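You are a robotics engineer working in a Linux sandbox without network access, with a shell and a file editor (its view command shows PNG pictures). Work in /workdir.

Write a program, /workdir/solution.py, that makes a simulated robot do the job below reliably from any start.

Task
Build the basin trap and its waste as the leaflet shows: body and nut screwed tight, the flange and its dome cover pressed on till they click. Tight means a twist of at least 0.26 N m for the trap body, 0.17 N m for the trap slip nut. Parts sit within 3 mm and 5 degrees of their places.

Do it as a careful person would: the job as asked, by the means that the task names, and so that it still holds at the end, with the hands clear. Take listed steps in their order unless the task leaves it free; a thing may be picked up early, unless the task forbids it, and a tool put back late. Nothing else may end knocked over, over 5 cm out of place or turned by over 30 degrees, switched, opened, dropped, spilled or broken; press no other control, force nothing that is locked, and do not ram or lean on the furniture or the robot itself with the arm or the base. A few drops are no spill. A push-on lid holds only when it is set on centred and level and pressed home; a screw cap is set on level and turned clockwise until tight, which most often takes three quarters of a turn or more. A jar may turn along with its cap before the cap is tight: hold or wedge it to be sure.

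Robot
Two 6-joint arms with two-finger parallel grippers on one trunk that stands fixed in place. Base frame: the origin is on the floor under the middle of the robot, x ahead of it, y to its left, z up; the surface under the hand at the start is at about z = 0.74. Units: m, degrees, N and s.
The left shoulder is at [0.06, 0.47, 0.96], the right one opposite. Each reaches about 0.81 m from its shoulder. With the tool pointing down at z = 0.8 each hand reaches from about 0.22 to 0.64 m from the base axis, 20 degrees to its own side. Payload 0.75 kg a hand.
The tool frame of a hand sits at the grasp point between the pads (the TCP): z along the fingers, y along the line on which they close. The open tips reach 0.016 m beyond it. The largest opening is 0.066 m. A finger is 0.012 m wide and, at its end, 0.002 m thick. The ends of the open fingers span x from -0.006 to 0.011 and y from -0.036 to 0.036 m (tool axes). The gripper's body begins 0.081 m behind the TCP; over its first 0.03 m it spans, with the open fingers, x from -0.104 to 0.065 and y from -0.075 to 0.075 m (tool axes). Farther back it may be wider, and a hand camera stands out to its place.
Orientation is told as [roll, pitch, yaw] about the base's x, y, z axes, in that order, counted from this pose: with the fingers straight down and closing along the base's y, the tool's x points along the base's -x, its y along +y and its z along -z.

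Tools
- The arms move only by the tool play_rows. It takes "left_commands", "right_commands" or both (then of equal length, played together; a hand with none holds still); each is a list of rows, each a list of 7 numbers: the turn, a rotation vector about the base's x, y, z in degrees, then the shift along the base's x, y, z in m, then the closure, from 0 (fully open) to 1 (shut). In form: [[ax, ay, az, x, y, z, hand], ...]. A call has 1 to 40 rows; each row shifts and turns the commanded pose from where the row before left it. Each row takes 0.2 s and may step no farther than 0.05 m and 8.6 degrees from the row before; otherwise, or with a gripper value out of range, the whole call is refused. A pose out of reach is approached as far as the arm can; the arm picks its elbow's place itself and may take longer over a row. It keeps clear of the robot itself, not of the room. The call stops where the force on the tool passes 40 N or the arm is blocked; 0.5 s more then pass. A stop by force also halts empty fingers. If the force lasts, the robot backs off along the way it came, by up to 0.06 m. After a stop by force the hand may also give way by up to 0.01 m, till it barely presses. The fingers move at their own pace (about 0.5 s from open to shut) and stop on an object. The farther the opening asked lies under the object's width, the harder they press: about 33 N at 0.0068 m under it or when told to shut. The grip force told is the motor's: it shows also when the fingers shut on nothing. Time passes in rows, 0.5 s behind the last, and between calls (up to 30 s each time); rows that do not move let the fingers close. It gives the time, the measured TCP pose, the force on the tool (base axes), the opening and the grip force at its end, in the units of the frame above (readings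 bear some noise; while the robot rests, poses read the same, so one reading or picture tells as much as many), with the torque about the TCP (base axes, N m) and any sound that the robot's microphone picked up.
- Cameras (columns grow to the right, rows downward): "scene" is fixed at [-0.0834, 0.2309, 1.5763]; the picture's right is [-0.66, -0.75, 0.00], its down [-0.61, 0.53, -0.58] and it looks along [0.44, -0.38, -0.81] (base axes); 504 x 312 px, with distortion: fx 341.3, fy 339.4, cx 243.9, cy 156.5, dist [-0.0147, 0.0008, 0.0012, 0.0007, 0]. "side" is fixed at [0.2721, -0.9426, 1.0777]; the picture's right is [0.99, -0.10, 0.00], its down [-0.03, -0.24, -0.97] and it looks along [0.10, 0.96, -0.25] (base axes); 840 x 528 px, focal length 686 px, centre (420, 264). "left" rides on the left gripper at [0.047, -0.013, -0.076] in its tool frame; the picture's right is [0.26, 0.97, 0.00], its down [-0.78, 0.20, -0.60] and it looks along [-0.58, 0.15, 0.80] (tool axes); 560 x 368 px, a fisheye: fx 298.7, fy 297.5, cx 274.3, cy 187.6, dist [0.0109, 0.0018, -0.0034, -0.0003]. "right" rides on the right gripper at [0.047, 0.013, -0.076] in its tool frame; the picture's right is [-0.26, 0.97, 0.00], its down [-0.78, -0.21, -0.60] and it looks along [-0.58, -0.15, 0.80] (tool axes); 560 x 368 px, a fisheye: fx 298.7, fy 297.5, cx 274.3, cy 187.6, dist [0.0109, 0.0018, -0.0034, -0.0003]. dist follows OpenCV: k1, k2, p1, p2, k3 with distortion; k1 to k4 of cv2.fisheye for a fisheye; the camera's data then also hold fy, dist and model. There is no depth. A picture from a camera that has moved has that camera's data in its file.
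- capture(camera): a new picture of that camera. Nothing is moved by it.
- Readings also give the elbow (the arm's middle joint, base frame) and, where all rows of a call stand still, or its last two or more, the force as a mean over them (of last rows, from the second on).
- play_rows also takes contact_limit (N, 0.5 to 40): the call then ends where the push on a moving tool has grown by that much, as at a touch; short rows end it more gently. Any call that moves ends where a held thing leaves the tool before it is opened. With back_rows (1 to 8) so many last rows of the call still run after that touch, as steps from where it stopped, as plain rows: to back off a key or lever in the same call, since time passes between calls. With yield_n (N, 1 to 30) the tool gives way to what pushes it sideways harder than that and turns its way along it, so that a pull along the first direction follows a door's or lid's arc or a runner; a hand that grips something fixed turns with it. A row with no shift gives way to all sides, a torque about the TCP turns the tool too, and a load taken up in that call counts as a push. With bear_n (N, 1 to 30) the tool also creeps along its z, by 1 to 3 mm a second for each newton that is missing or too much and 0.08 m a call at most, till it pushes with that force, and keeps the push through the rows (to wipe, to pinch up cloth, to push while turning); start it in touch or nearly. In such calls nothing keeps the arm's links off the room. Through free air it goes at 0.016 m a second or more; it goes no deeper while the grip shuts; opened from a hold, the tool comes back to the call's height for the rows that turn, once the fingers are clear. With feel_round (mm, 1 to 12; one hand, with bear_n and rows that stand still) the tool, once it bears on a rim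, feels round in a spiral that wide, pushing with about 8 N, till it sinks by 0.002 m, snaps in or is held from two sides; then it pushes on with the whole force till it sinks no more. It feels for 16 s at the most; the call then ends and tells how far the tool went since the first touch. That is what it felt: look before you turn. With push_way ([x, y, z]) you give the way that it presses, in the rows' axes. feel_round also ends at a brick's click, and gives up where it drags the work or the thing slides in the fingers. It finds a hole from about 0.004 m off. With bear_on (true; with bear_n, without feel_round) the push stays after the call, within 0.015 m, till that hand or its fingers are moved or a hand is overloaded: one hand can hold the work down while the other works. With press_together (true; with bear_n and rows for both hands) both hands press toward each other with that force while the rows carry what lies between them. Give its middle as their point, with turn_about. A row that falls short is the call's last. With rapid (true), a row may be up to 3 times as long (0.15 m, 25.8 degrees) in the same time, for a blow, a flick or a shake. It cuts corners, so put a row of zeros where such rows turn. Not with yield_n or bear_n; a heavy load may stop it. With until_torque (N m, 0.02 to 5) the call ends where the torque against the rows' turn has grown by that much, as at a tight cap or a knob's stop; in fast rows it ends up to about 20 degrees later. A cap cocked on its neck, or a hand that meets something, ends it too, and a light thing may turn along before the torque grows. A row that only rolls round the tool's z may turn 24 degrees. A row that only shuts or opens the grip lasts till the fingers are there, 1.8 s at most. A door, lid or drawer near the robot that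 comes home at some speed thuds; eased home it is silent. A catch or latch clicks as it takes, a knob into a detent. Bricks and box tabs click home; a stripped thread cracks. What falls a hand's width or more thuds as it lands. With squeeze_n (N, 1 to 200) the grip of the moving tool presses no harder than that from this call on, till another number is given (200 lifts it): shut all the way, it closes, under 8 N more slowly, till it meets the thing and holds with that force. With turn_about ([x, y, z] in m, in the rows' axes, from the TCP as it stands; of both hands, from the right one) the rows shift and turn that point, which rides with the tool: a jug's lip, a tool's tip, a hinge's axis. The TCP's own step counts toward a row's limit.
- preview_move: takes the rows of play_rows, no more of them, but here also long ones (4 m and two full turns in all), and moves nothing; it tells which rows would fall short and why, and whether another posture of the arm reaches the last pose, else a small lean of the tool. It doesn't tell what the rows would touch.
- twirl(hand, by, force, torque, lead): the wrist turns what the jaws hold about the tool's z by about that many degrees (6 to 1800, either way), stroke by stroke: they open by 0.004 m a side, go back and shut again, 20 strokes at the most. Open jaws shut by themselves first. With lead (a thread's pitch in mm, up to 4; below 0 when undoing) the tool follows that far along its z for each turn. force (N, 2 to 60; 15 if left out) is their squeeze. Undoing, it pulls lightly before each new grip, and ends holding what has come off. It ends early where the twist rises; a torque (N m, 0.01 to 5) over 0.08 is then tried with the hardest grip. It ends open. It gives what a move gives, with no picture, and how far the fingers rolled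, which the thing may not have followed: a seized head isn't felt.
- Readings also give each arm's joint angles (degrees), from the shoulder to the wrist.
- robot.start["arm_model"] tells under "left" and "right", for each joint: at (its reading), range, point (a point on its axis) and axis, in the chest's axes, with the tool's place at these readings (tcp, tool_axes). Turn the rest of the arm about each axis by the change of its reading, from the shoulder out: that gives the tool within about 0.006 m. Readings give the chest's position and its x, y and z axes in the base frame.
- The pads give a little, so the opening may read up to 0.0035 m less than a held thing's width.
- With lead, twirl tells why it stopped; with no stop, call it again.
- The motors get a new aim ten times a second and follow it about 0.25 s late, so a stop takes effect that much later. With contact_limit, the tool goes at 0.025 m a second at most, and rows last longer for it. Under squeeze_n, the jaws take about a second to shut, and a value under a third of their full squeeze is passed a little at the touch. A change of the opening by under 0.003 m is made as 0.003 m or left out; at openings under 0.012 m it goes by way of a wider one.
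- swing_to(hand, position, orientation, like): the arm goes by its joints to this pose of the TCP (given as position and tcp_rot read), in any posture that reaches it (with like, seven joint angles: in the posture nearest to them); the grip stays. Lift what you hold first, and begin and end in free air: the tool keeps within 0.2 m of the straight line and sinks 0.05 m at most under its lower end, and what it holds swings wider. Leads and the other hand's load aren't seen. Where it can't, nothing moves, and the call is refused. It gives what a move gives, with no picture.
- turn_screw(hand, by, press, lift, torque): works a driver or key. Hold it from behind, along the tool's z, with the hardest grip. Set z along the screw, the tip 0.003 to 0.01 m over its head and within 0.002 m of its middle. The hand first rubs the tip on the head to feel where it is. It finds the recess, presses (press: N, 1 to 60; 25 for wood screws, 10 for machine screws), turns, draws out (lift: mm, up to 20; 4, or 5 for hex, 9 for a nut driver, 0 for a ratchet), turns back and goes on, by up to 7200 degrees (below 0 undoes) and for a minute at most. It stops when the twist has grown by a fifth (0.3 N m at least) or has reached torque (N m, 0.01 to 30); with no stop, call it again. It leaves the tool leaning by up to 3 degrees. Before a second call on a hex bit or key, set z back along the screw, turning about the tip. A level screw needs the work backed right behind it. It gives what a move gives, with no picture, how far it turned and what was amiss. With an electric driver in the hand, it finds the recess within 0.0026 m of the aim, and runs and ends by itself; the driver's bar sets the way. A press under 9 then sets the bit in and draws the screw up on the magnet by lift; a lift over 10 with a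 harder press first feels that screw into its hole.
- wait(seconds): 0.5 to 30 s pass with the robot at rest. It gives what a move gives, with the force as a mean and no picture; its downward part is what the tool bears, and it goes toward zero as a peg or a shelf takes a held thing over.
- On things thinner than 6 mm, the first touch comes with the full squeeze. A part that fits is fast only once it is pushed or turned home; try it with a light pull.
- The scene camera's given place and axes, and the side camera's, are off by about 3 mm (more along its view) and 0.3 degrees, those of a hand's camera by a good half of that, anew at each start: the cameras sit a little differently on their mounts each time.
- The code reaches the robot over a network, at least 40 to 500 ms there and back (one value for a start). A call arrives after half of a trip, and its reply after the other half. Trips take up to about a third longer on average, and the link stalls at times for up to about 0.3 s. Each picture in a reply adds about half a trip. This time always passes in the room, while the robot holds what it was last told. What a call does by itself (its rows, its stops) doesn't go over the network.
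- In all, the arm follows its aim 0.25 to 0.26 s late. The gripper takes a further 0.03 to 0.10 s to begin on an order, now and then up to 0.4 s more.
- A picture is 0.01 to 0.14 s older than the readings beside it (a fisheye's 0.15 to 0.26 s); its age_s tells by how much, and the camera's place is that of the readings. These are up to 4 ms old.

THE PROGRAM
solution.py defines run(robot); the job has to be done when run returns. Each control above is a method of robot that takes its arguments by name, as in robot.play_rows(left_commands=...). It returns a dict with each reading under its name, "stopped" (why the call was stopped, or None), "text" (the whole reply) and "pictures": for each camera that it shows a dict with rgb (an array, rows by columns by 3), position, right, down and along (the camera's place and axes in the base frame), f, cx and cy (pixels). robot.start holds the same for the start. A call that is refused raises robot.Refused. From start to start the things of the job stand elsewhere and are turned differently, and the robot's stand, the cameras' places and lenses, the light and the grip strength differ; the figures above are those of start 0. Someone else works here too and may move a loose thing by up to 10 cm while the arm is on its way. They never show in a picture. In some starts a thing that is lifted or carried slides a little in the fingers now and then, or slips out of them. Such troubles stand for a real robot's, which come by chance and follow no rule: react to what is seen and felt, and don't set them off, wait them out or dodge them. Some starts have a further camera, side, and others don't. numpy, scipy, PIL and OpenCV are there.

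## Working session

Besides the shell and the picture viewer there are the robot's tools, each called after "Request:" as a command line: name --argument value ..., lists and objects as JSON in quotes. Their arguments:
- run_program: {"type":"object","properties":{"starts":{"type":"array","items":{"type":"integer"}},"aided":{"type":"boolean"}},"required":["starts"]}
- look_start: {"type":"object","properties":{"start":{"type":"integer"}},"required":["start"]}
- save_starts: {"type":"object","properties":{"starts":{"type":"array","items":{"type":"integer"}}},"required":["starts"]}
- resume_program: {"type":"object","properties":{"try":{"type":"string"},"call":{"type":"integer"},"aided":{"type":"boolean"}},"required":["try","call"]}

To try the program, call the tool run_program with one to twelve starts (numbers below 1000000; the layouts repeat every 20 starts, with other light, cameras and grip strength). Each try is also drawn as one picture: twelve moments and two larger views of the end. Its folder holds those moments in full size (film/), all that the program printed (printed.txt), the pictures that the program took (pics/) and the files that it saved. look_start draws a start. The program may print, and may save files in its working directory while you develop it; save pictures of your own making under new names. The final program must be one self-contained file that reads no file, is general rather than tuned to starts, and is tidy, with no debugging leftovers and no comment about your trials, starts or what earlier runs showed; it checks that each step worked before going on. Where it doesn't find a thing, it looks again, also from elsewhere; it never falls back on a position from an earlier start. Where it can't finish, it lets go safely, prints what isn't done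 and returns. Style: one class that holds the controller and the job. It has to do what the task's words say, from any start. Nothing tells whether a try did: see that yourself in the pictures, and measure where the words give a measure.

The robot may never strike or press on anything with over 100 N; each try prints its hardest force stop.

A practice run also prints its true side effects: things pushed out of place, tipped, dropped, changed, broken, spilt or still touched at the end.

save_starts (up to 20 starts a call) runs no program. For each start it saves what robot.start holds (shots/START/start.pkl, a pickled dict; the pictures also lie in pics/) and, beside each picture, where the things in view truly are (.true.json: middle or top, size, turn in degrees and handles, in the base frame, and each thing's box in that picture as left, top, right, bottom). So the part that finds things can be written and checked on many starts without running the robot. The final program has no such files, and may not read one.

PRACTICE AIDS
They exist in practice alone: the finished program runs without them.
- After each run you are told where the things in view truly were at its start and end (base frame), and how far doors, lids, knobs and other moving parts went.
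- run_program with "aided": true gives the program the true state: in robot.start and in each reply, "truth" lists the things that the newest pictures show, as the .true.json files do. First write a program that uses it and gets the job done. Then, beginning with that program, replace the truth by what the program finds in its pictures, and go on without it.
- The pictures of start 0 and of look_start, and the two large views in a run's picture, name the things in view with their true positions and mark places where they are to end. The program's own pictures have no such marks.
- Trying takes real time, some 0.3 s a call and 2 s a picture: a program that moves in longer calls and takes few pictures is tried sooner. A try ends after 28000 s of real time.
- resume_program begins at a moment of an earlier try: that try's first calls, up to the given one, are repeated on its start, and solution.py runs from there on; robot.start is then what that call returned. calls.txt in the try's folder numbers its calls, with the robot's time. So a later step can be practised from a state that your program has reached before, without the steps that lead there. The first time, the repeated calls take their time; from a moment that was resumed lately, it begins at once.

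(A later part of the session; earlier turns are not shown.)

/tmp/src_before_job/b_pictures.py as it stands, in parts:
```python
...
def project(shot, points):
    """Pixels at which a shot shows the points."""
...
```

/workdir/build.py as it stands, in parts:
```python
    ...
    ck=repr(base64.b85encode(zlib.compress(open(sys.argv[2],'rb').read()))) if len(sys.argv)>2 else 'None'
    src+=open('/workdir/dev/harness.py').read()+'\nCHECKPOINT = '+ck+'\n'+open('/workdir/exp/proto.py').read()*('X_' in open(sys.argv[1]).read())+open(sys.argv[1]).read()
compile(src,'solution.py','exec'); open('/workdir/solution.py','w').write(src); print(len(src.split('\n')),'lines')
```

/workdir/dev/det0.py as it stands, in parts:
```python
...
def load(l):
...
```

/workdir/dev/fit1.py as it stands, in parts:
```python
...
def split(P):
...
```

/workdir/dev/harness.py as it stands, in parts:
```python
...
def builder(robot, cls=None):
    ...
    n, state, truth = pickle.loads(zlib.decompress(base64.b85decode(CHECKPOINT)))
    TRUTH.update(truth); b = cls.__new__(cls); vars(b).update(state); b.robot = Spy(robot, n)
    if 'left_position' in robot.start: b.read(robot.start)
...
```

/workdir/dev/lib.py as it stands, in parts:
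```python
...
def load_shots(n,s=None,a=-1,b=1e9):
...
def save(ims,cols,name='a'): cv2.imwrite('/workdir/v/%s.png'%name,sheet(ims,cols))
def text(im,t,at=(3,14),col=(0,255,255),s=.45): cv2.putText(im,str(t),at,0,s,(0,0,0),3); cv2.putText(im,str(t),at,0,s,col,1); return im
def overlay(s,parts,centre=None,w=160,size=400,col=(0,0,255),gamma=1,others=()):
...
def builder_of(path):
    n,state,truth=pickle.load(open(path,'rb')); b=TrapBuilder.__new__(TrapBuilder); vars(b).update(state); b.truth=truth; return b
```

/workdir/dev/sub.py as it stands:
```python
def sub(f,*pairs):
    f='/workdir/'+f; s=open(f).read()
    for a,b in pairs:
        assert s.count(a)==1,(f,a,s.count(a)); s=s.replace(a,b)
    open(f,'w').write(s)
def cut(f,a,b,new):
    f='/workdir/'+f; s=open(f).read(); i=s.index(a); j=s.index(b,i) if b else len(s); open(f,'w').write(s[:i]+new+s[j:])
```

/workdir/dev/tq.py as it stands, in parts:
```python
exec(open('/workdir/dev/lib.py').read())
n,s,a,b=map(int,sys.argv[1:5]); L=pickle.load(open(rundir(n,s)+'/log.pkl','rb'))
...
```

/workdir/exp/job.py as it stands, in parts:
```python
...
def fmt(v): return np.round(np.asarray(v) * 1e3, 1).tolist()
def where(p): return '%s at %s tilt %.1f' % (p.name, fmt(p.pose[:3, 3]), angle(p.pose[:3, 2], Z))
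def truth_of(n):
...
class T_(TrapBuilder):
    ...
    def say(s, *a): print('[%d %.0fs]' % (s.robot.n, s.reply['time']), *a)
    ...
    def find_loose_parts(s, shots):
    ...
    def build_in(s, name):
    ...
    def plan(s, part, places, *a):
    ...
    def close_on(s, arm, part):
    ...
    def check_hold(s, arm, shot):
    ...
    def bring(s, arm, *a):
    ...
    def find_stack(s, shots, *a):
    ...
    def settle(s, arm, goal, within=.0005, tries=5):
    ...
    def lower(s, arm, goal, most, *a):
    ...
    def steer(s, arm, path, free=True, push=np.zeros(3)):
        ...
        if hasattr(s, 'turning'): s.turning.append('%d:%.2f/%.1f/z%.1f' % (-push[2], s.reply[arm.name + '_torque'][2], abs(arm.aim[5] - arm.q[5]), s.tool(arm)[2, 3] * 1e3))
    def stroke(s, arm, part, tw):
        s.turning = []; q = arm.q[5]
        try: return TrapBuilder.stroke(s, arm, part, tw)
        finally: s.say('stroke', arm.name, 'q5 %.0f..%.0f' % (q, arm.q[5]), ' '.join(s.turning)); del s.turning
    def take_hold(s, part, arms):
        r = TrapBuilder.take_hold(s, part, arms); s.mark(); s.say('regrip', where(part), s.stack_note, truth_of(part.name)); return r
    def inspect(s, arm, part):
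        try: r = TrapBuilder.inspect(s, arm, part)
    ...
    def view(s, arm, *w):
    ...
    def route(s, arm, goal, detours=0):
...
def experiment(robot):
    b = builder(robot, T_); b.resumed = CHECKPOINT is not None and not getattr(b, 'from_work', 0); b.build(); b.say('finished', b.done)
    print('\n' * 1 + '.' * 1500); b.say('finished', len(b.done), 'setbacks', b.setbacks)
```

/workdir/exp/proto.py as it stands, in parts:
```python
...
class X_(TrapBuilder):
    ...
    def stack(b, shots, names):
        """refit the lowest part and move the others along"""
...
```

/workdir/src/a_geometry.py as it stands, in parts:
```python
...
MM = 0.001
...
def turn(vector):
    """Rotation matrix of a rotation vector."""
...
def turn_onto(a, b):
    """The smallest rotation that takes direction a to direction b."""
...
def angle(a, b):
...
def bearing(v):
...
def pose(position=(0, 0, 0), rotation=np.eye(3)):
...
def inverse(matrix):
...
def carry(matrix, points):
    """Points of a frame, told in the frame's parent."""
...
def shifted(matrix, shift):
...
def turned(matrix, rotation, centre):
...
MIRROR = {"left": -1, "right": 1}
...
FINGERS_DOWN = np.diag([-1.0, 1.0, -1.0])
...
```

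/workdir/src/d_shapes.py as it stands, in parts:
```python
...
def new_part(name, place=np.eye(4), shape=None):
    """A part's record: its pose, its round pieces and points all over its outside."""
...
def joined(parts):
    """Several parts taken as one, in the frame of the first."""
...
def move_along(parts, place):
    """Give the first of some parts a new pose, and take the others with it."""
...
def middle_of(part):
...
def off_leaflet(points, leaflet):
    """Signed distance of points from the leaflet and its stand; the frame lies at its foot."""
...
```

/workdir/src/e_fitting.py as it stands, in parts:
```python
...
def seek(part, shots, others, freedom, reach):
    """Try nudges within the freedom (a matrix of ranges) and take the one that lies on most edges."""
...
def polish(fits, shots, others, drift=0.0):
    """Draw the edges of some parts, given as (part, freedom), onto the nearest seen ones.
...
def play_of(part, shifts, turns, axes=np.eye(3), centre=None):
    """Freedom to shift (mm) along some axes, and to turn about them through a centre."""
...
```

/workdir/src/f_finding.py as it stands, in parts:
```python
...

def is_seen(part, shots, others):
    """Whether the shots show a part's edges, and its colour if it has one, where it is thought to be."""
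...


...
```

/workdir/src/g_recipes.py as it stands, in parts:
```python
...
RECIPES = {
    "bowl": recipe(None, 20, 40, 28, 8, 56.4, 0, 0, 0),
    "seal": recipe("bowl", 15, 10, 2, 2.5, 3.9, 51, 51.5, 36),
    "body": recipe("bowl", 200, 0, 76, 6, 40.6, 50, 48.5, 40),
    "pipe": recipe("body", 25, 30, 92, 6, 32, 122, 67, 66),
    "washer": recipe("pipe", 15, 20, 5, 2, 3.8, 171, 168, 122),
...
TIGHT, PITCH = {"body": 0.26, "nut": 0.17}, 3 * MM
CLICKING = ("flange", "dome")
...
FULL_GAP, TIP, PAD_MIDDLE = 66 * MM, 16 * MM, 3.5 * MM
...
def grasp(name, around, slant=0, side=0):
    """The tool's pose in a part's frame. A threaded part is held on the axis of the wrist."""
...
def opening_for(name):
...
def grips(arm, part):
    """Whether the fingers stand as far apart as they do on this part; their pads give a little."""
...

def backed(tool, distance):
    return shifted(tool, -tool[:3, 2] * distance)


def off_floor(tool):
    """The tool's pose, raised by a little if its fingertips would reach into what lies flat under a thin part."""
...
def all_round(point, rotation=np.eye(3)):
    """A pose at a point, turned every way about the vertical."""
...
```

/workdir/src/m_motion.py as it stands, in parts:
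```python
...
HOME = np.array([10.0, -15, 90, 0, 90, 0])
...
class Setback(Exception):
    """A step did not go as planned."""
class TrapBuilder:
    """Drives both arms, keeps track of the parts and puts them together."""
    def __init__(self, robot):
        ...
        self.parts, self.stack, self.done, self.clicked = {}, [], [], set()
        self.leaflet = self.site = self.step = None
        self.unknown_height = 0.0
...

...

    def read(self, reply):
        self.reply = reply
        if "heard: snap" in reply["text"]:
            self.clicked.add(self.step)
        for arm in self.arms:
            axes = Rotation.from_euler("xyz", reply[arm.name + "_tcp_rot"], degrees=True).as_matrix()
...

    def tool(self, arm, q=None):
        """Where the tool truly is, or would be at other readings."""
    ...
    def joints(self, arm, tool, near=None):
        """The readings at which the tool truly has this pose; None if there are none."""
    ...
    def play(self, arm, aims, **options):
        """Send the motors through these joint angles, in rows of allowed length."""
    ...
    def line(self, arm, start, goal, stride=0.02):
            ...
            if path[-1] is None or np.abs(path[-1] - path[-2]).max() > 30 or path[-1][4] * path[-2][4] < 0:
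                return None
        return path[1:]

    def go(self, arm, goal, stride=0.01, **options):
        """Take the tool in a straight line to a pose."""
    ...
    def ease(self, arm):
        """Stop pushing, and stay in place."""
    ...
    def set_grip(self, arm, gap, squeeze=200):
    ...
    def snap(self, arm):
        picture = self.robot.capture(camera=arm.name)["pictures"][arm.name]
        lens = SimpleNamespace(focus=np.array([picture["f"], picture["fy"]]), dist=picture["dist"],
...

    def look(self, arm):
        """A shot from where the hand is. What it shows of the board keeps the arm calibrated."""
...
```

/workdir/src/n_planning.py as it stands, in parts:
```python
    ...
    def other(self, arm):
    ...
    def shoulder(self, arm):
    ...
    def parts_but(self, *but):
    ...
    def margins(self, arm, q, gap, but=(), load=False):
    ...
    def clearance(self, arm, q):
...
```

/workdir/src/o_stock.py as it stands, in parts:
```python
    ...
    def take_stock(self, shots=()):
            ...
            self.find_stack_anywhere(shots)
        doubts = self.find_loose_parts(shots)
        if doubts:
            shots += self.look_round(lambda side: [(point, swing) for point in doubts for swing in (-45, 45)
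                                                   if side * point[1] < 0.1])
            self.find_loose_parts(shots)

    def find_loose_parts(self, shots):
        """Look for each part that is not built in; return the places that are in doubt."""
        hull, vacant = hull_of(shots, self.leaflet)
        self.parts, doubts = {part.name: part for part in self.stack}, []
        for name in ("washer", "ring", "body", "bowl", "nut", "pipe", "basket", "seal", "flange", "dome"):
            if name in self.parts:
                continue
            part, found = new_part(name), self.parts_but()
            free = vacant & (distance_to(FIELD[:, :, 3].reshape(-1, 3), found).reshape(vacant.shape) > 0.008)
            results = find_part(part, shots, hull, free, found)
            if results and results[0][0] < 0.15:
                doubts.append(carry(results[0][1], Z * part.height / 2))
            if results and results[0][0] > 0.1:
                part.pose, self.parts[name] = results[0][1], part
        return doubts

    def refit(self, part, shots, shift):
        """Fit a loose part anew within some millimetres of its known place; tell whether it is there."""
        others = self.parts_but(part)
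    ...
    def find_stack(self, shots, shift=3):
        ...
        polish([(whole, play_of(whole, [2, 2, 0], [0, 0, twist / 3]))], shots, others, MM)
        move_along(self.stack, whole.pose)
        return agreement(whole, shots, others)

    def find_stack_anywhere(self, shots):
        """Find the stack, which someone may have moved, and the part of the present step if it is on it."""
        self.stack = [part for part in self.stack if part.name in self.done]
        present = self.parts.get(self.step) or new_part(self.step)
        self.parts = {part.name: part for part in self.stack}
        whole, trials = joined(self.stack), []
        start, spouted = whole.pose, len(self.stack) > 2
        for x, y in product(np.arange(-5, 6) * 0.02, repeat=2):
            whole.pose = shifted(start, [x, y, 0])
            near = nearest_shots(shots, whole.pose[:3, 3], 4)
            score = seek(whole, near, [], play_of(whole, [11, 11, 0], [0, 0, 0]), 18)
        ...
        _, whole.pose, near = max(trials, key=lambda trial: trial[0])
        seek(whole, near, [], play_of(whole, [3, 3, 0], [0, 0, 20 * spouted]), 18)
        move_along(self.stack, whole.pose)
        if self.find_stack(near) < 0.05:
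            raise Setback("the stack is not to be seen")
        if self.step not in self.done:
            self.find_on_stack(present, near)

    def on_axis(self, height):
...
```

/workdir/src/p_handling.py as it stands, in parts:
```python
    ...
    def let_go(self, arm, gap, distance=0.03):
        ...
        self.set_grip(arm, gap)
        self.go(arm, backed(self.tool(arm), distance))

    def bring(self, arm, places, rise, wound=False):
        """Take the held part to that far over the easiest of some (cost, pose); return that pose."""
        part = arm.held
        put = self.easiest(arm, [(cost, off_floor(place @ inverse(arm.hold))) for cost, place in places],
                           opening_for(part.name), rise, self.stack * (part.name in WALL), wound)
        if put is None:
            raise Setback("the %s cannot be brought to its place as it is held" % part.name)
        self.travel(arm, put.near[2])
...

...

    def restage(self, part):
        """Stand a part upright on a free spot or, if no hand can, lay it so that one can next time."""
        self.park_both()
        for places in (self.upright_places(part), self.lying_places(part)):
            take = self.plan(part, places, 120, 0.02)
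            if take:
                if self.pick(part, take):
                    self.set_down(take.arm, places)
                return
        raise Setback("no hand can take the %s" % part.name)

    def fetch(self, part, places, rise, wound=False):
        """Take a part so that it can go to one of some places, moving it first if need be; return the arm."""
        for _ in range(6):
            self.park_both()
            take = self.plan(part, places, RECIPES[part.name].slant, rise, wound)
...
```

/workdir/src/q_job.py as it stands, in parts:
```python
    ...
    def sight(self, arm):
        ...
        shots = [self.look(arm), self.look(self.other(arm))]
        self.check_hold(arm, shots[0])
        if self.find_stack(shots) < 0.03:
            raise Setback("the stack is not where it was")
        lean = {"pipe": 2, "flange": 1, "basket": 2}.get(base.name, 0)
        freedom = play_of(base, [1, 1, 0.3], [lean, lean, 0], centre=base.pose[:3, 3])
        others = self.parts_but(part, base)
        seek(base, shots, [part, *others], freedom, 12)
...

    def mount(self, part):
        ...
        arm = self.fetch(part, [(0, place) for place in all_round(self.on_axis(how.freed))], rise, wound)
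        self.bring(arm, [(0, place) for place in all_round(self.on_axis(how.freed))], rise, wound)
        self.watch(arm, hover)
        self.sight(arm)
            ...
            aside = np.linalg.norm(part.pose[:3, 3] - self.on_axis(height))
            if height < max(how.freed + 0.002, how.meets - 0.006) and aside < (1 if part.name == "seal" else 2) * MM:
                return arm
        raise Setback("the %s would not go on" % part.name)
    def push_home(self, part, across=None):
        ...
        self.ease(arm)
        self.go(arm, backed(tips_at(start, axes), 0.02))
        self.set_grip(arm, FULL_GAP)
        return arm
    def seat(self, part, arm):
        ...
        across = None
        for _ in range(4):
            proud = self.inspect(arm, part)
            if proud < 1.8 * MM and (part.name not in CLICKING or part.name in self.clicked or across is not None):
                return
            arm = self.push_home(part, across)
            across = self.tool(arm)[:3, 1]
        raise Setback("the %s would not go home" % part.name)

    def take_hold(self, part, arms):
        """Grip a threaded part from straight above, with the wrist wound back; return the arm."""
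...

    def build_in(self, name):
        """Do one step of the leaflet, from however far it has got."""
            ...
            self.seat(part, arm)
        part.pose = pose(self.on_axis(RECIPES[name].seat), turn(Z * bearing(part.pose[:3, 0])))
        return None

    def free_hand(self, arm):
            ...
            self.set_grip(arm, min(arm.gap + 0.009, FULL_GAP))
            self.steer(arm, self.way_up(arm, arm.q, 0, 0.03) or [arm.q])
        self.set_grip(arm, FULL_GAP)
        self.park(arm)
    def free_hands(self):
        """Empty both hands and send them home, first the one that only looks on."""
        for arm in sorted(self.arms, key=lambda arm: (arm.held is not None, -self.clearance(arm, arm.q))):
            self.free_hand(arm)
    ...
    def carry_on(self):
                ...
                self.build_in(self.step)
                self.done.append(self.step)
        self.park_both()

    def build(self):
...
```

```bash
cd /workdir && cp -r src src_036 && python - <<'E'
exec(open('dev/sub.py').read())
# --- state, sounds in captures
sub('src/m_motion.py',
 ("self.leaflet = self.site = self.step = None", "self.leaflet = self.site = self.step = self.offered = self.lifter = None"),
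 ('''    def read(self, reply):
        self.reply = reply
        if "heard: snap" in reply["text"]:
            self.clicked.add(self.step)
        for arm''', '''    def listen(self, reply):
        if "heard: snap" in reply["text"] and self.step in CLICKING:
            self.clicked.add(self.step)
        return reply

    def read(self, reply):
        self.reply = self.listen(reply)
        for arm'''),
 ('''self.robot.capture(camera=arm.name)["pictures"]''', '''self.listen(self.robot.capture(camera=arm.name))["pictures"]'''))
sub('src/p_handling.py',
 ('''        self.go(arm, backed(self.tool(arm), distance))
''', '''        self.draw_back(arm, distance)

    def draw_back(self, arm, distance):
        self.steer(arm, self.way_up(arm, arm.q, 0, distance) or self.way_up(arm, arm.q, 0, distance / 2) or [arm.q])
'''))
# --- sight, mount, seat
sub('src/q_job.py',
 ('''        self.check_hold(arm, shots[0])
        if self.find_stack(shots) < 0.03:
            raise Setback("the stack is not where it was")
        lean = {"pipe": 2, "flange": 1, "basket": 2}.get(base.name, 0)
''', '''        self.check_hold(arm, shots[0])
        self.square_up()
        if self.find_stack(shots) < 0.03:
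            raise Setback("the stack is not where it was")
        lean = {"pipe": 2 * ("nut" not in self.done), "basket": 1}.get(base.name, 0)
'''),
 ('''        self.bring(arm, [(0, place) for place in all_round(self.on_axis(how.freed))], rise, wound)
''', '''        self.offered = part.name
        self.bring(arm, [(0, place) for place in all_round(self.on_axis(how.freed))], rise, wound)
'''),
 ('''            if height < max(how.freed + 0.002, how.meets - 0.006) and aside < (1 if part.name == "seal" else 2) * MM:
''', '''            leeway = 7 if height < how.meets - 0.004 else 1.2 if part.name == "seal" else 2
            if height < max(how.freed + 0.002, how.meets - 0.006) and aside < leeway * MM:
'''),
 ('''        self.go(arm, backed(tips_at(start, axes), 0.02))
''', '''        self.draw_back(arm, start - carry(self.tool(arm), touching(axes))[2] + 0.02)
'''),
 ('''        for _ in range(4):
            proud = self.inspect(arm, part)
            if proud < 1.8 * MM and (part.name not in CLICKING or part.name in self.clicked or across is not None):
                return
            arm = self.push_home(part, across)
''', '''        for pushes in range(5):
            if part.name in self.clicked:
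                return
            leeway = (-np.inf, 0, 1, 1.5, 1.8)[pushes] if part.name in CLICKING else (1.8, 1.8, 4, 4.5, 4.5)[pushes]
            if self.inspect(arm, part) < leeway * MM:
                return
            arm = self.push_home(part, across)
'''),
 ('''        part.pose = pose(self.on_axis(RECIPES[name].seat), turn(Z * bearing(part.pose[:3, 0])))
        return None
''', '''        return None
'''),
 ('''                self.done.append(self.step)
''', '''                self.done.append(self.step)
                self.square_up()
'''),
 ('''            self.steer(arm, self.way_up(arm, arm.q, 0, 0.03) or [arm.q])
''', '''            self.draw_back(arm, 0.04)
'''),
 ('''        part = arm.held
        if part and not grips(arm, part):
''', '''        part = arm.held
        if arm is self.lifter:
            self.stand_stack()
        elif part and not grips(arm, part):
'''),
 ('''key=lambda arm: (arm.held is not None, -self.clearance(arm, arm.q))):''', '''key=lambda arm: (bool(arm.held) or arm is self.lifter, -self.clearance(arm, arm.q))):'''),
)
cut('src/q_job.py', '    def take_hold(self, part, arms):', '    def build_in(self', '''    def take_hold(self, part):
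        """Grip a threaded part from straight above, with the wrist wound back; return the arm."""
        gap, foot = RECIPES[part.name].width + 0.012, self.stack[0].pose[:3, 3]
        arm = min(self.arms, key=lambda arm: np.linalg.norm(foot - self.shoulder(arm)))
        self.park(self.other(arm))

        def grip_at(axes):
            return pose(self.stack[0].pose[:3, 3] * [1, 1, 0] + Z * part.pose[2, 3], axes) @ grasp(part.name, 0)

        take = self.easiest(arm, [(0, shifted(grip_at(turn(Z * yaw)), Z * 0.005)) for yaw in range(0, 360, 10)],
                            gap, wound=True)
        if take is None:
            raise Setback("no hand can turn the %s" % part.name)
        self.set_grip(arm, gap)
        self.travel(arm, take.near[0])
        shot = self.look(arm)
        self.find_stack([shot], 2)
        freedom = play_of(part, [0.5, 0.5, 2], [1, 1, 0])
        seek(part, [shot], self.parts_but(part), freedom, 12)
        polish([(part, freedom)], [shot], self.parts_but(part))
        self.settle(arm, grip_at(take.tool[:3, :3] @ FINGERS_DOWN), 0.6 * MM, 4)
        self.close_on(arm, part)
        return arm

    def follow_thread(self, part, turned_by):
        """Note that a part has been screwed on by an angle."""
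        foot = self.stack[0].pose[:3, 3]
        part.pose = turned(part.pose, turn(-Z * turned_by), foot)
        part.pose[2, 3] = max(part.pose[2, 3] - PITCH * turned_by / 360, foot[2] + RECIPES[part.name].seat)

    def stroke(self, arm, part):
        """Turn a gripped part clockwise as far as the wrist goes. While the thread runs freely,
        pressing down keeps the bowl from turning along."""
        axis, start, done = self.stack[0].pose[:3, 3], self.tool(arm), 0
        start = turned(start, turn_onto(start[:3, 2], -Z), carry(start, Z * TIP))
        while wrist_room(arm) > 10:
            step, sunk, path = min(45, wrist_room(arm)), self.tool(arm)[2, 3] - start[2, 3], [arm.q]
            for angle_on in np.linspace(0, step, int(step / 8) + 2)[1:]:
                goal = turned(start, turn(-Z * (done + angle_on)), axis)
                path.append(self.joints(arm, shifted(goal, Z * (sunk - PITCH * angle_on / 360)), path[-1]))
                if path[-1] is None:
                    raise Setback("the hand cannot follow the %s round" % part.name)
            self.steer(arm, path[1:], False, -Z * 18)
            self.follow_thread(part, step)
            done += step

    def lift_stack(self, arm, height):
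        """Raise the stack, which a hand grips by a threaded part, to that height over the board."""
        self.lifter, before = arm, self.tool(arm)
        self.go(arm, shifted(before, Z * (height - self.stack[0].pose[2, 3])), free=False)
        move_along(self.stack, shifted(self.stack[0].pose, (self.tool(arm) - before)[:3, 3]))

    def stand_stack(self):
        """Lower the lifted stack till the board bears it."""
        arm, self.lifter, height = self.lifter, None, self.stack[0].pose[2, 3]
        move_along(self.stack, shifted(self.stack[0].pose, -Z * height))
        self.lower(arm, shifted(self.tool(arm), -Z * (height + 2 * MM)), 3)

    def brace(self, arm):
        """Lift the stack till the other hand has room to hold the bowl from the side, and hold it."""
        helper, bowl = self.other(arm), self.stack[0]

        def grip_at(held):
            return shifted(pose(bowl.pose[:3, 3]) @ held, -Z * 0.009)

        for height in (0.055, 0.08, 0.11):
            self.lift_stack(arm, height)
            take = self.easiest(helper, [(0, grip_at(grasp("bowl", around, slant))) for around in range(0, 360, 10)
                                         for slant in (-90, -80, -70)], FULL_GAP)
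            if take and (take.crowding < 8 or height > 0.1):
                break
        else:
            raise Setback("no hand can hold the bowl")
        held = inverse(grip_at(np.eye(4))) @ take.tool
        self.travel(helper, take.near[1])
        if self.find_stack([self.look(helper)], 4) < 0.05:
            raise Setback("the lifted stack is not where it should be")
        self.settle(helper, backed(grip_at(held), 0.025), MM, 2)
        self.settle(helper, grip_at(held), 0.7 * MM, 4)
        self.close_on(helper, bowl)

    def twist(self, arm, readings):
        """The twist (N m) with which a hand turns clockwise, as the mean of some readings."""
        twists = [self.reply[arm.name + "_torque"][2]]
        while len(twists) < readings:
            self.play(arm, [arm.aim])
            twists.append(self.reply[arm.name + "_torque"][2])
        return np.mean(twists)

    def tighten(self, arm, part):
        """Turn a gripped part while the other hand holds the bowl; tell whether it came tight."""
        self.brace(arm)
        tight, twist, enough = False, 0, TIGHT[part.name] + 0.13
        while not tight and wrist_room(arm) > 3:
            step = 3
            self.play(arm, [arm.aim + np.eye(6)[5] * MIRROR[arm.name] * step] * 2)
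            self.follow_thread(part, step)
            twist = self.twist(arm, 1)
            tight = twist > enough and self.twist(arm, 5) > enough
        self.ease(arm)
        self.let_go(self.other(arm), FULL_GAP, 0.05)
        self.park(self.other(arm))
        self.stand_stack()
        return tight

    def screw(self, part, arm=None):
        """Screw a part down till it is tight, beginning with the arm that holds it, if one does."""
        for grips_made in range(9):
            arm = arm or self.take_hold(part)
            self.park(self.other(arm))
            arm.held, tight = None, False
            if part.pose[2, 3] - RECIPES[part.name].seat > (2 if grips_made < 6 else 4) * MM:
                self.stroke(arm, part)
            else:
                tight = self.tighten(arm, part)
            self.let_go(arm, RECIPES[part.name].width + 0.012, 0.04 if tight else 0.006)
            if tight:
                if self.inspect(arm, part) > 3 * MM:
                    raise Setback("the %s is stiff, but not home" % part.name)
                return
            arm = None
        raise Setback("the %s would not come tight" % part.name)

''')
sub('src/g_recipes.py', ('''def backed(tool''', '''def wrist_room(arm):
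    """How much farther the wrist can turn clockwise."""
    return 160 - MIRROR[arm.name] * arm.q[5]


def backed(tool'''))
# --- stock
sub('src/o_stock.py',
 ('''            self.find_loose_parts(shots)

    def find_loose''', '''            self.find_loose_parts(shots)
        if self.offered == self.step and self.step not in self.done:
            self.find_offered_part()

    def find_offered_part(self):
        """Unless the present step's part plainly lies loose, look for it on the stack from near."""
        loose, seat = self.parts.get(self.step), RECIPES[self.step].seat
        if loose and loose.worth > 0.2 and self.step not in self.clicked:
            return
        part = self.parts[self.step] = new_part(self.step, pose(self.on_axis(seat + 0.01)))
        target, shots = self.on_axis(seat + part.height), []
        for arm in self.arms:
            shots += self.view(arm, target, 0.18, 40, bearing(target - self.shoulder(arm)))
            self.park(arm)
        self.find_stack(shots)
        if self.step == "body":
            find_spout(part, shots, self.parts_but(part))
        if self.step in self.clicked:
            self.stack.append(part)
        elif not self.find_on_stack(part, shots):
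            del self.parts[self.step]
            self.parts.update({self.step: loose} if loose else {})

    def find_loose'''),
 ('''                part.pose, self.parts[name] = results[0][1], part
''', '''                (part.worth, part.pose), self.parts[name] = results[0], part
'''),
 ('''        """Find the stack, which someone may have moved, and the part of the present step if it is on it."""
        self.stack = [part for part in self.stack if part.name in self.done]
        present = self.parts.get(self.step) or new_part(self.step)
        self.parts = {part.name: part for part in self.stack}
        whole, trials = joined(self.stack), []
        start, spouted = whole.pose, len(self.stack) > 2
''', '''        """Find the stack, which someone may have moved."""
        self.stack = [part for part in self.stack if part.name in self.done]
        self.parts = {part.name: part for part in self.stack}
        self.square_up()
        whole, trials = joined(self.stack), []
        start = whole.pose
'''),
 ('''        seek(whole, near, [], play_of(whole, [3, 3, 0], [0, 0, 20 * spouted]), 18)
        move_along(self.stack, whole.pose)
        if self.find_stack(near) < 0.05:
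            raise Setback("the stack is not to be seen")
        if self.step not in self.done:
            self.find_on_stack(present, near)
''', '''        move_along(self.stack, whole.pose)
        if "body" in self.done:
            find_spout(self.parts["body"], near, self.parts_but(self.parts["body"]))
        if self.find_stack(near) < 0.05:
            raise Setback("the stack is not to be seen")

    def square_up(self):
        """Think of the built parts as being home, on the bowl's axis."""
        foot = self.stack[0].pose[:3, 3] * [1, 1, 0]
        for part in self.stack:
            if part.name in self.done:
                part.pose = pose(foot + Z * RECIPES[part.name].seat, turn(Z * bearing(part.pose[:3, 0])))
'''))
sub('src/f_finding.py', ('''def is_seen(''', '''def find_spout(body, shots, others):
    """Turn the upright body to where its spout is seen best."""
    start, trials = body.pose, []
    for yaw in range(0, 360, 15):
        body.pose = start @ pose(rotation=turn(Z * yaw))
        trials.append((seek(body, shots, others, play_of(body, [1, 1, 3], [0, 0, 9]), 14) + 0.01 * (yaw == 0), body.pose))
    body.pose = pose(start[:3, 3], max(trials, key=lambda trial: trial[0])[1][:3, :3])


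def is_seen('''))
sub('exp/job.py',
 ("    def stroke(s, arm, part, tw):", "    def stroke(s, arm, part):"),
 ("TrapBuilder.stroke(s, arm, part, tw)", "TrapBuilder.stroke(s, arm, part)"),
 ("def take_hold(s, part, arms):\n        r = TrapBuilder.take_hold(s, part, arms)", "def take_hold(s, part):\n        r = TrapBuilder.take_hold(s, part)"),
 ("    def inspect(s, arm, part):", '''    def lift_stack(s, arm, h):
        TrapBuilder.lift_stack(s, arm, h); s.say('lifted', where(s.stack[0]), 'gap', fmt(arm.gap))
    def brace(s, arm):
        TrapBuilder.brace(s, arm); h = s.other(arm); s.say('braced', h.name, h.q.round(), 'lean %.0f' % angle(s.tool(h)[:3, 2], -Z), s.stack_note, truth_of('bowl'), 'F', s.reply[arm.name + '_ft_force'], s.reply[h.name + '_ft_force'])
    def twist(s, arm, n):
        r = TrapBuilder.twist(s, arm, n); s.twists.append('%.0f:%.2f/%.1f%s' % (arm.q[5], r, abs(arm.aim[5] - arm.q[5]), '*' * (n > 1))); return r
    def tighten(s, arm, part):
        s.twists = []
        try: return TrapBuilder.tighten(s, arm, part)
        finally: s.say('tighten', arm.name, ' '.join(s.twists))
    def inspect(s, arm, part):'''),
 ("print('\\n' * 1 + '.' * 1500)", "print('.' * 600)"))
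sub('dev/harness.py', ("TRUTH.update(truth); b = cls.__new__(cls); vars(b).update(state)", "TRUTH.update(truth); b = cls.__new__(cls); vars(b).update(offered=None, lifter=None); vars(b).update(state)"))
sub('dev/lib.py', ("b=TrapBuilder.__new__(TrapBuilder); vars(b).update(state)", "b=TrapBuilder.__new__(TrapBuilder); vars(b).update(offered=None, lifter=None); vars(b).update(state)"))
E
cat > dev/br.py <<'E'
exec(open('/workdir/dev/lib.py').read())
for s,ck in [(42,'ck_07_pipe'),(44,'ck_04_pipe'),(45,'ck_06_body'),(54,None),(60,None),(49,None)]:
    f=sorted(glob.glob('/workdir/runs/036_start%d/ck_*_%s.pkl'%(s,'body' if s==45 else 'pipe')))[-1 if s==45 else 0]
    b=builder_of(f); foot=b.stack[0].pose[:3,3].copy(); part=b.parts['body']
    for a in b.arms: a.q=HOME.copy(); a.gap=FULL_GAP; a.held=None
    arm=min(b.arms,key=lambda a:np.linalg.norm(foot-b.shoulder(a))); h=b.other(arm)
    take=b.easiest(arm,[(0,pose(foot+Z*.04,turn(Z*y))@grasp('body',0)) for y in range(0,360,10)],.0526,wound=True)
    print(s,foot*1e3,arm.name,take.near[0].round(),b.reaches(foot[None]).ravel())
    for ht in (.055,.08,.11):
        arm.q=b.joints(arm,shifted(take.tool,Z*ht),take.near[0]); arm.gap=.039
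        if arm.q is None: print(' no lift'); continue
        move_along(b.stack,pose(foot+Z*ht,b.stack[0].pose[:3,:3]))
        for slants in ((-90,-80,-70),(90,80,70)):
            t=time.time(); r=b.easiest(h,[(0,shifted(pose(foot+Z*ht)@grasp('bowl',a,sl),-Z*.009)) for a in range(0,360,10) for sl in slants],FULL_GAP)
            print('  ',ht,slants[0],r and ('cost %.0f crowd %.1f'%(r.cost,r.crowding),r.near[0].round(),'lean %.0f'%angle(r.tool[:3,2],-Z),'xz %.1f'%r.tool[2,0],'route',b.route(h,r.near[1]) is not None),'%.1fs'%(time.time()-t))
E
python dev/br.py
```

```text
42 [-79.91  -6.72   0.19] left [ 65.  39.  67.  -1.  71. 155.] [0.52 0.52]
   0.055 -90 ('cost 10 crowd 4.3', array([  40.,   55.,   82.,   84.,   82., -134.]), 'lean 80', 'xz -1.0', 'route', True) 0.2s
   0.055 90 None 0.2s
   0.08 -90 ('cost 10 crowd 4.3', array([  40.,   52.,   83.,   84.,   83., -132.]), 'lean 80', 'xz -1.0', 'route', True) 0.3s
   0.08 90 None 0.2s
   0.11 -90 ('cost 10 crowd 4.0', array([  40.,   52.,   83.,   91.,   90., -132.]), 'lean 90', 'xz -1.0', 'route', True) 0.3s
   0.11 90 ('cost 8 crowd 4.6', array([40., 54., 72., 78., 92., 56.]), 'lean 80', 'xz 1.0', 'route', True) 0.3s
44 [-115.57 -112.9     0.26] right [  57.   37.   71.   -2.   75. -162.] [0.52 0.58]
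   0.055 -90 ('cost 11 crowd 4.1', array([  42.,   58.,   76.,   90.,   73., -131.]), 'lean 80', 'xz -1.0', 'route', True) 0.2s
   0.055 90 None 0.2s
   0.08 -90 ('cost 10 crowd 4.1', array([  42.,   54.,   78.,   90.,   73., -129.]), 'lean 80', 'xz -1.0', 'route', True) 0.3s
   0.08 90 ('cost 8 crowd 4.4', array([43., 51., 78., 81., 67., 56.]), 'lean 70', 'xz 0.9', 'route', True) 0.3s
   0.11 -90 ('cost 9 crowd 4.1', array([  42.,   50.,   79.,   89.,   73., -126.]), 'lean 80', 'xz -1.0', 'route', True) 0.3s
   0.11 90 ('cost 8 crowd 4.1', array([43., 53., 66., 73., 77., 64.]), 'lean 70', 'xz 0.9', 'route', True) 0.3s
45 [-127.98  -89.75    0.28] right [  65.   36.   72.    4.   73. -160.] [0.51 0.51]
   0.055 -90 ('cost 10 crowd 4.1', array([  43.,   52.,   89.,   87.,   81., -138.]), 'lean 80', 'xz -1.0', 'route', True) 0.3s
   0.055 90 None 0.2s
   0.08 -90 ('cost 9 crowd 4.1', array([  43.,   54.,   79.,   79.,   89., -131.]), 'lean 80', 'xz -1.0', 'route', True) 0.3s
   0.08 90 ('cost 7 crowd 4.1', array([ 44.,  40., 100.,  89.,  66.,  44.]), 'lean 70', 'xz 0.9', 'route', True) 0.3s
   0.11 -90 ('cost 9 crowd 4.1', array([  43.,   50.,   80.,   79.,   89., -128.]), 'lean 80', 'xz -1.0', 'route', True) 0.3s
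   0.11 90 ('cost 7 crowd 4.1', array([45., 52., 69., 66., 93., 58.]), 'lean 70', 'xz 0.9', 'route', True) 0.3s
54 [-116.15  -21.45   -0.15] right [  51.   38.   69.    2.   74. -156.] [0.52 0.62]
   0.055 -90 ('cost 10 crowd 4.1', array([  43.,   55.,   82.,  108.,   60., -142.]), 'lean 80', 'xz -1.0', 'route', True) 0.2s
   0.055 90 None 0.2s
   0.08 -90 ('cost 10 crowd 4.1', array([ 77.,  56.,  75., -98.,  66., 126.]), 'lean 80', 'xz -1.0', 'route', False) 0.6s
   0.08 90 ('cost 8 crowd 4.3', array([42., 53., 73., 84., 61., 56.]), 'lean 70', 'xz 0.9', 'route', True) 0.2s
   0.11 -90 ('cost 10 crowd 4.1', array([ 77.,  52.,  76., -97.,  65., 123.]), 'lean 80', 'xz -1.0', 'route', False) 0.6s
   0.11 90 ('cost 8 crowd 4.0', array([41., 54., 74., 94., 67., 51.]), 'lean 80', 'xz 1.0', 'route', True) 0.3s
60 [-113.28   55.78    0.23] right [  64.   35.   75.    1.   69. -154.] [0.51 0.54]
   0.055 -90 ('cost 10 crowd 4.1', array([  43.,   48.,  100.,  106.,   72., -146.]), 'lean 80', 'xz -1.0', 'route', True) 0.4s
   0.055 90 None 0.3s
   0.08 -90 ('cost 10 crowd 4.0', array([  41.,   53.,   90.,  100.,   86., -141.]), 'lean 90', 'xz -1.0', 'route', True) 0.4s
   0.08 90 ('cost 8 crowd 4.2', array([ 44.,  40., 102.,  97.,  63.,  44.]), 'lean 70', 'xz 0.9', 'route', True) 0.5s
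   0.11 -90 ('cost 10 crowd 4.0', array([  41.,   54.,   81.,   92.,   93., -131.]), 'lean 90', 'xz -1.0', 'route', True) 0.4s
   0.11 90 ('cost 7 crowd 4.0', array([41., 50., 82., 85., 86., 52.]), 'lean 80', 'xz 1.0', 'route', True) 0.5s
49 [-112.4    57.03    0.13] left [ 61.  38.  68.  -1.  75. 157.] [0.52 0.55]
   0.055 -90 ('cost 11 crowd 5.4', array([  41.,   55.,   82.,   89.,   77., -137.]), 'lean 80', 'xz -1.0', 'route', True) 0.4s
   0.055 90 None 0.2s
   0.08 -90 ('cost 10 crowd 4.1', array([  41.,   57.,   72.,   81.,   85., -129.]), 'lean 80', 'xz -1.0', 'route', True) 0.3s
   0.08 90 ('cost 8 crowd 4.6', array([42., 53., 73., 73., 79., 54.]), 'lean 70', 'xz 0.9', 'route', True) 0.3s
   0.11 -90 ('cost 9 crowd 4.1', array([  41.,   53.,   73.,   80.,   86., -126.]), 'lean 80', 'xz -1.0', 'route', True) 0.3s
   0.11 90 ('cost 7 crowd 4.0', array([41., 54., 73., 80., 86., 53.]), 'lean 80', 'xz 1.0', 'route', True) 0.3s
```

```bash
cd /workdir && python - <<'E'
exec(open('dev/sub.py').read())
sub('src/q_job.py',("if take and (take.crowding < 8 or height > 0.1):","if take and (height > 0.1 or take.crowding < 8 and self.route(helper, take.near[1])):"))
E
ls runs/036_start49/ck*; grep -E "stock pipe|plan pipe" runs/036_start49/printed.txt | cut -c1-200 | head; cat > dev/lp.py <<'E'
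exec(open('/workdir/dev/lib.py').read())
b=builder_of(sorted(glob.glob('/workdir/runs/036_start49/ck_*_pipe.pkl'))[0])
for a in b.arms: a.q=HOME.copy(); a.gap=FULL_GAP; a.held=None
p=b.parts['pipe']; print(p.pose[:3,3]*1e3,p.pose[:3,2],'mid',middle_of(p)*1e3,'leaflet',b.leaflet[:3,3]*1e3,bearing(b.leaflet[:3,0]))
arm=b.arms[0]; print('shoulder',b.shoulder(arm)*1e3,'dist',np.linalg.norm((middle_of(p)-b.shoulder(arm))[:2]))
print('off leaflet',off_leaflet(carry(p.pose,p.skin),b.leaflet).min())
for flip in (0,1):
  T=p.pose@(pose(Z*.105,turn(X*180)) if flip else np.eye(4))
  for sl in range(-120,121,10):
    out=[]
    for ar in range(0,360,15):
        t=off_floor(T@grasp('pipe',ar,sl))
        if t[2,2]>-.2 or abs(t[2,1])>.3: continue
        q=b.joints(arm,t,HOME)
        if q is not None: out.append('%d:%.0f'%(ar,b.margins(arm,q,opening_for('pipe')).min()*1e3))
    if out: print(flip,sl,out)
E
python dev/lp.py
```

```text
runs/036_start49/ck_01_bowl.pkl
runs/036_start49/ck_02_seal.pkl
runs/036_start49/ck_03_body.pkl
runs/036_start49/ck_04_pipe.pkl
runs/036_start49/ck_05_pipe.pkl
runs/036_start49/ck_06_pipe.pkl
runs/036_start49/ck_07_pipe.pkl
runs/036_start49/ck_08_pipe.pkl
runs/036_start49/ck_09_pipe.pkl
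runs/036_start49/ck_10_washer.pkl
runs/036_start49/ck_11_ring.pkl
runs/036_start49/ck_12_nut.pkl
runs/036_start49/ck_13_nut.pkl
runs/036_start49/ck_work0.pkl
runs/036_start49/ck_work1.pkl
runs/036_start49/ck_work2.pkl
runs/036_start49/ck_work3.pkl
runs/036_start49/ck_work4.pkl
runs/036_start49/ck_work5.pkl
runs/036_start49/ck_work6.pkl
[50 125s] stock pipe at [167.6, 264.4, 7.9] tilt 89.8  | true mid [216.0, 283.0, 7.0] tilt 90 z [-12.0, 27.0]
[299 666s] plan pipe 24 places -> None cpu 0.0
[300 668s] plan pipe 120 places -> None cpu 0.3
[300 668s] plan pipe 65 places -> None cpu 0.2
[324 738s] stock pipe at [-110.4, 55.8, 83.4] tilt 1.9  | true mid [216.0, 283.0, 7.0] tilt 90 z [-12.0, 27.0]
[467 1085s] stock pipe at [-112.4, 63.4, 86.4] tilt 5.8  | true mid [216.0, 283.0, 7.0] tilt 90 z [-12.0, 27.0]
[600 1414s] stock pipe at [-116.7, 54.6, 116.9] tilt 2.5  | true mid [216.0, 283.0, 7.0] tilt 90 z [-12.0, 27.0]
[734 1736s] stock pipe at [-113.5, 56.6, 103.8] tilt 0.4  | true mid [216.0, 283.0, 7.0] tilt 90 z [-12.0, 27.0]
[865 2058s] stock pipe at [-113.4, 53.8, 83.2] tilt 3.5  | true mid [216.0, 283.0, 7.0] tilt 90 z [-12.0, 27.0]
[1267 2899s] stock pipe at [-118.7, 63.3, 66.3] tilt 2.9  | true mid [216.0, 283.0, 7.0] tilt 90 z [-12.0, 27.0]
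[167.58 264.44   7.87] [0.93 0.36 0.  ] mid [216.57 283.3    8.07] leaflet [228.46 -48.2    0.  ] -3.0194036073368564
shoulder [-344.72  524.45  212.09] dist 0.6109067177599262
off leaflet 0.0793893772538938
0 -120 ['255:1', '270:8']
0 -110 ['255:2', '270:8']
0 -100 ['255:3']
0 100 ['75:3']
0 110 ['75:2', '90:8']
0 120 ['75:1', '90:8']
1 -100 ['105:2']
1 -90 ['90:8', '105:3']
1 -80 ['90:8', '105:2']
1 -70 ['75:2', '90:8', '105:2']
1 -60 ['75:1', '90:7', '105:1']
1 -50 ['75:-7', '90:-1', '105:-7']
1 -40 ['75:-34', '90:-26', '105:-34']
1 -30 ['75:-60', '90:-53', '105:-60']
1 -20 ['75:-84', '90:-79', '105:-84']
1 20 ['255:-35', '270:-30', '285:-35']
1 30 ['255:-18', '270:-13', '285:-18']
1 40 ['255:-2', '270:5', '285:-2']
1 50 ['255:1', '270:7', '285:1']
1 60 ['255:1', '270:7', '285:1']
1 70 ['255:2', '270:8', '285:2']
1 80 ['270:8', '285:2']
1 90 ['270:8', '285:3']
1 100 ['285:2']
```

```bash
cd /workdir && cat > dev/pp.py <<'E'
exec(open('/workdir/dev/lib.py').read())
ims=[]
for sh in load_shots(36,49,0,60):
    c=np.array([.2166,.2833,.008]); d=np.linalg.norm(sh.camera[:3,3]-c); u=project(sh,c)
    if 20<u[0]<540 and 20<u[1]<348: ims.append((d,text(overlay(sh,[],c,int(50/d),400),'%d %.2f'%(sh.n,d))))
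ims=[i for _,i in sorted(ims,key=lambda x:x[0])[:3]]
for s in (42,60):
    S=[sh for sh in load_shots(36,s,300,720) if sh.tag=='pipe']
    for sh in S[:1]+S[3:5]:
        c=carry(sh.drawn['pipe'],Z*.052); d=np.linalg.norm(sh.camera[:3,3]-c); ims.append(text(overlay(sh,[],c,int(42/d),400),'%d %d'%(s,sh.n)))
save(ims,3)
E
python dev/pp.py; python - <<'E'
import json,glob
for l in range(20):
    seen={}
    for f in glob.glob('/workdir/shots/%d/pics/*.true.json'%l):
        for t in json.load(open(f))['things']: seen[t['name']]=t
    print(l,[(n.split()[-1],t['tilt']) for n,t in seen.items() if t['tilt']>3 and 'leaflet' not in n])
E
```

```text
0 []
1 [('body', 94), ('flange', 78), ('cover', 10)]
2 [('body', 94)]
3 [('body', 94), ('cover', 14)]
4 [('flange', 78)]
5 [('flange', 78)]
6 [('body', 94)]
7 []
8 [('basket', 22), ('body', 91)]
9 [('pipe', 90), ('body', 94), ('cover', 17)]
10 [('body', 94)]
11 [('body', 94)]
12 [('body', 94), ('cover', 11)]
13 []
14 [('cover', 13)]
15 [('body', 94), ('flange', 13)]
16 []
17 [('body', 94)]
18 [('body', 94)]
19 [('body', 94)]
```

View /workdir/v/a.png

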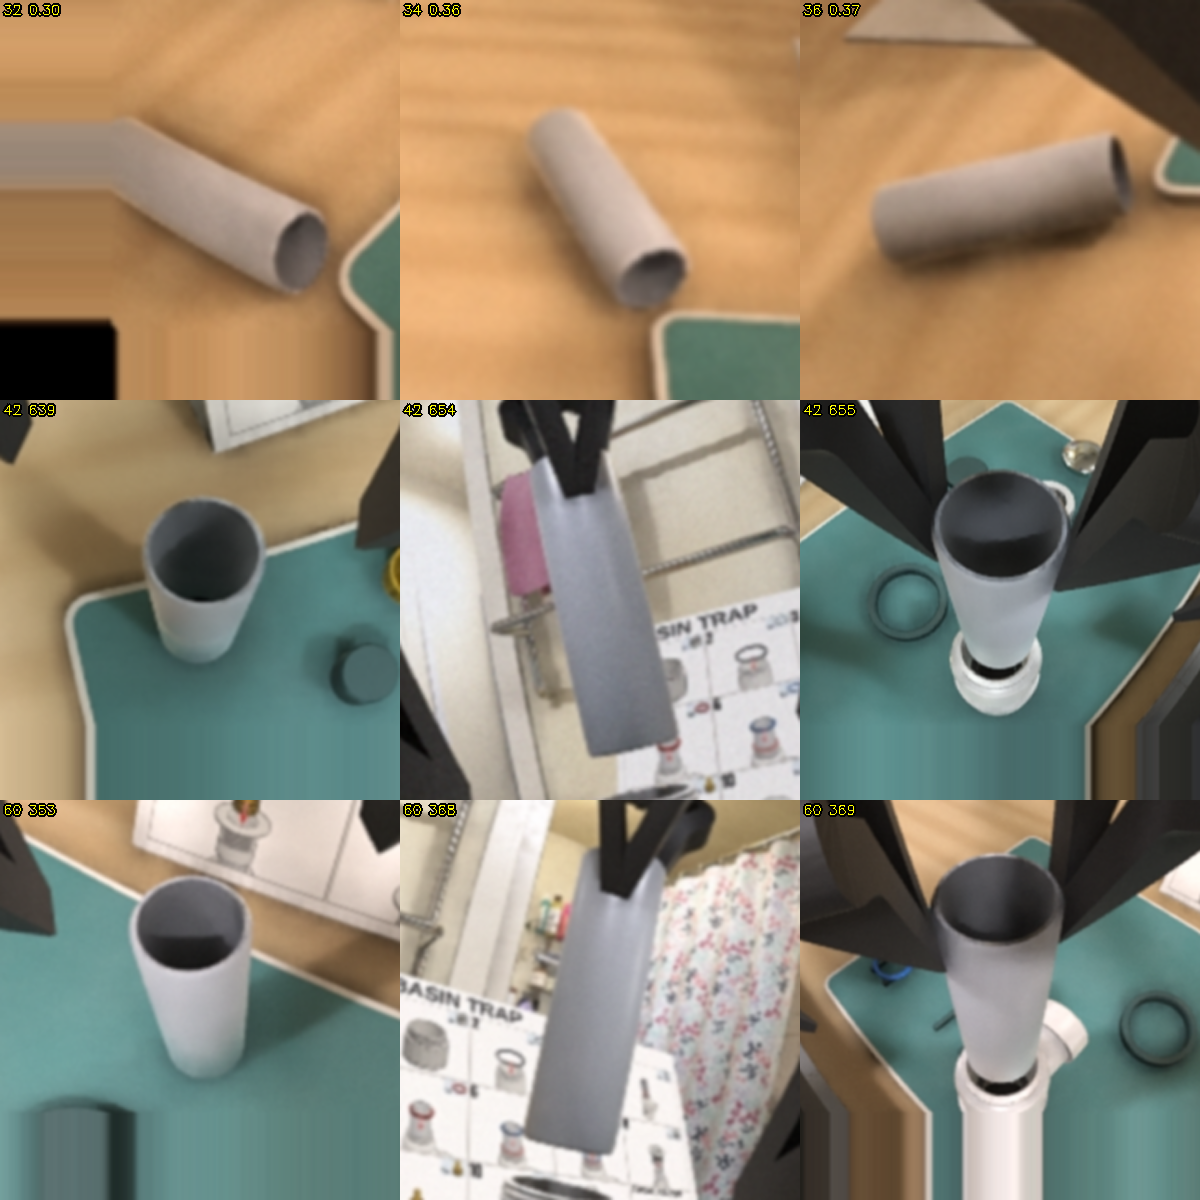

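```bash
cd /workdir && python - <<'E'
exec(open('dev/sub.py').read())
cut('src/p_handling.py','    def restage(self','    def fetch(self','''    def restage(self, part):
        """Stand a part upright on a free spot or, if no hand can, lay it so that one can next time.
        The pipe may have either end up."""
        self.park_both()
        ends = [part.pose] + [part.pose @ pose(Z * part.height, turn(X * 180))] * (part.name == "pipe")
        for places_for, part.pose in product((self.upright_places, self.lying_places), ends):
            places = places_for(part)
            take = self.plan(part, places, 120, 0.02)
            if take:
                if self.pick(part, take):
                    self.set_down(take.arm, places)
                return
        raise Setback("no hand can take the %s" % part.name)

''')
E
cat > dev/lp.py <<'E'
exec(open('/workdir/dev/lib.py').read())
b=builder_of(sorted(glob.glob('/workdir/runs/036_start49/ck_*_pipe.pkl'))[0])
for a in b.arms: a.q=HOME.copy(); a.gap=FULL_GAP; a.held=None
p=b.parts['pipe']; p.pose=p.pose@pose(Z*.105,turn(X*180))
for f in (b.upright_places,b.lying_places):
    r=b.plan(p,f(p),120,.02); print(r and (r.arm.name,angle(r.grasp[:3,2],-Z),r.cost,r.near[0].round()))
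E
python dev/lp.py; python build.py exp/job.py
```

```text
('left', 40.00000000013656, np.float64(6.636295478190954), array([ 37.,  51.,  83., -74.,  45., 119.]))
('left', 50.00000000009614, np.float64(4.660663321342863), array([ 34.,  50.,  79., -56.,  43., 101.]))
2246 lines
```

```bash
cd /workdir && grep checkpoint runs/036_start45/printed.txt | head -12 && python build.py exp/job.py runs/036_start45/ck_05_body.pkl
```

```text
checkpoint work0 call 0
checkpoint 01_bowl call 50
checkpoint work1 call 53
checkpoint 02_bowl call 81
checkpoint 03_seal call 109
checkpoint work2 call 273
checkpoint 04_seal call 301
checkpoint 05_body call 304
checkpoint work3 call 541
checkpoint 06_body call 569
checkpoint work4 call 757
checkpoint 07_body call 785
2246 lines
```

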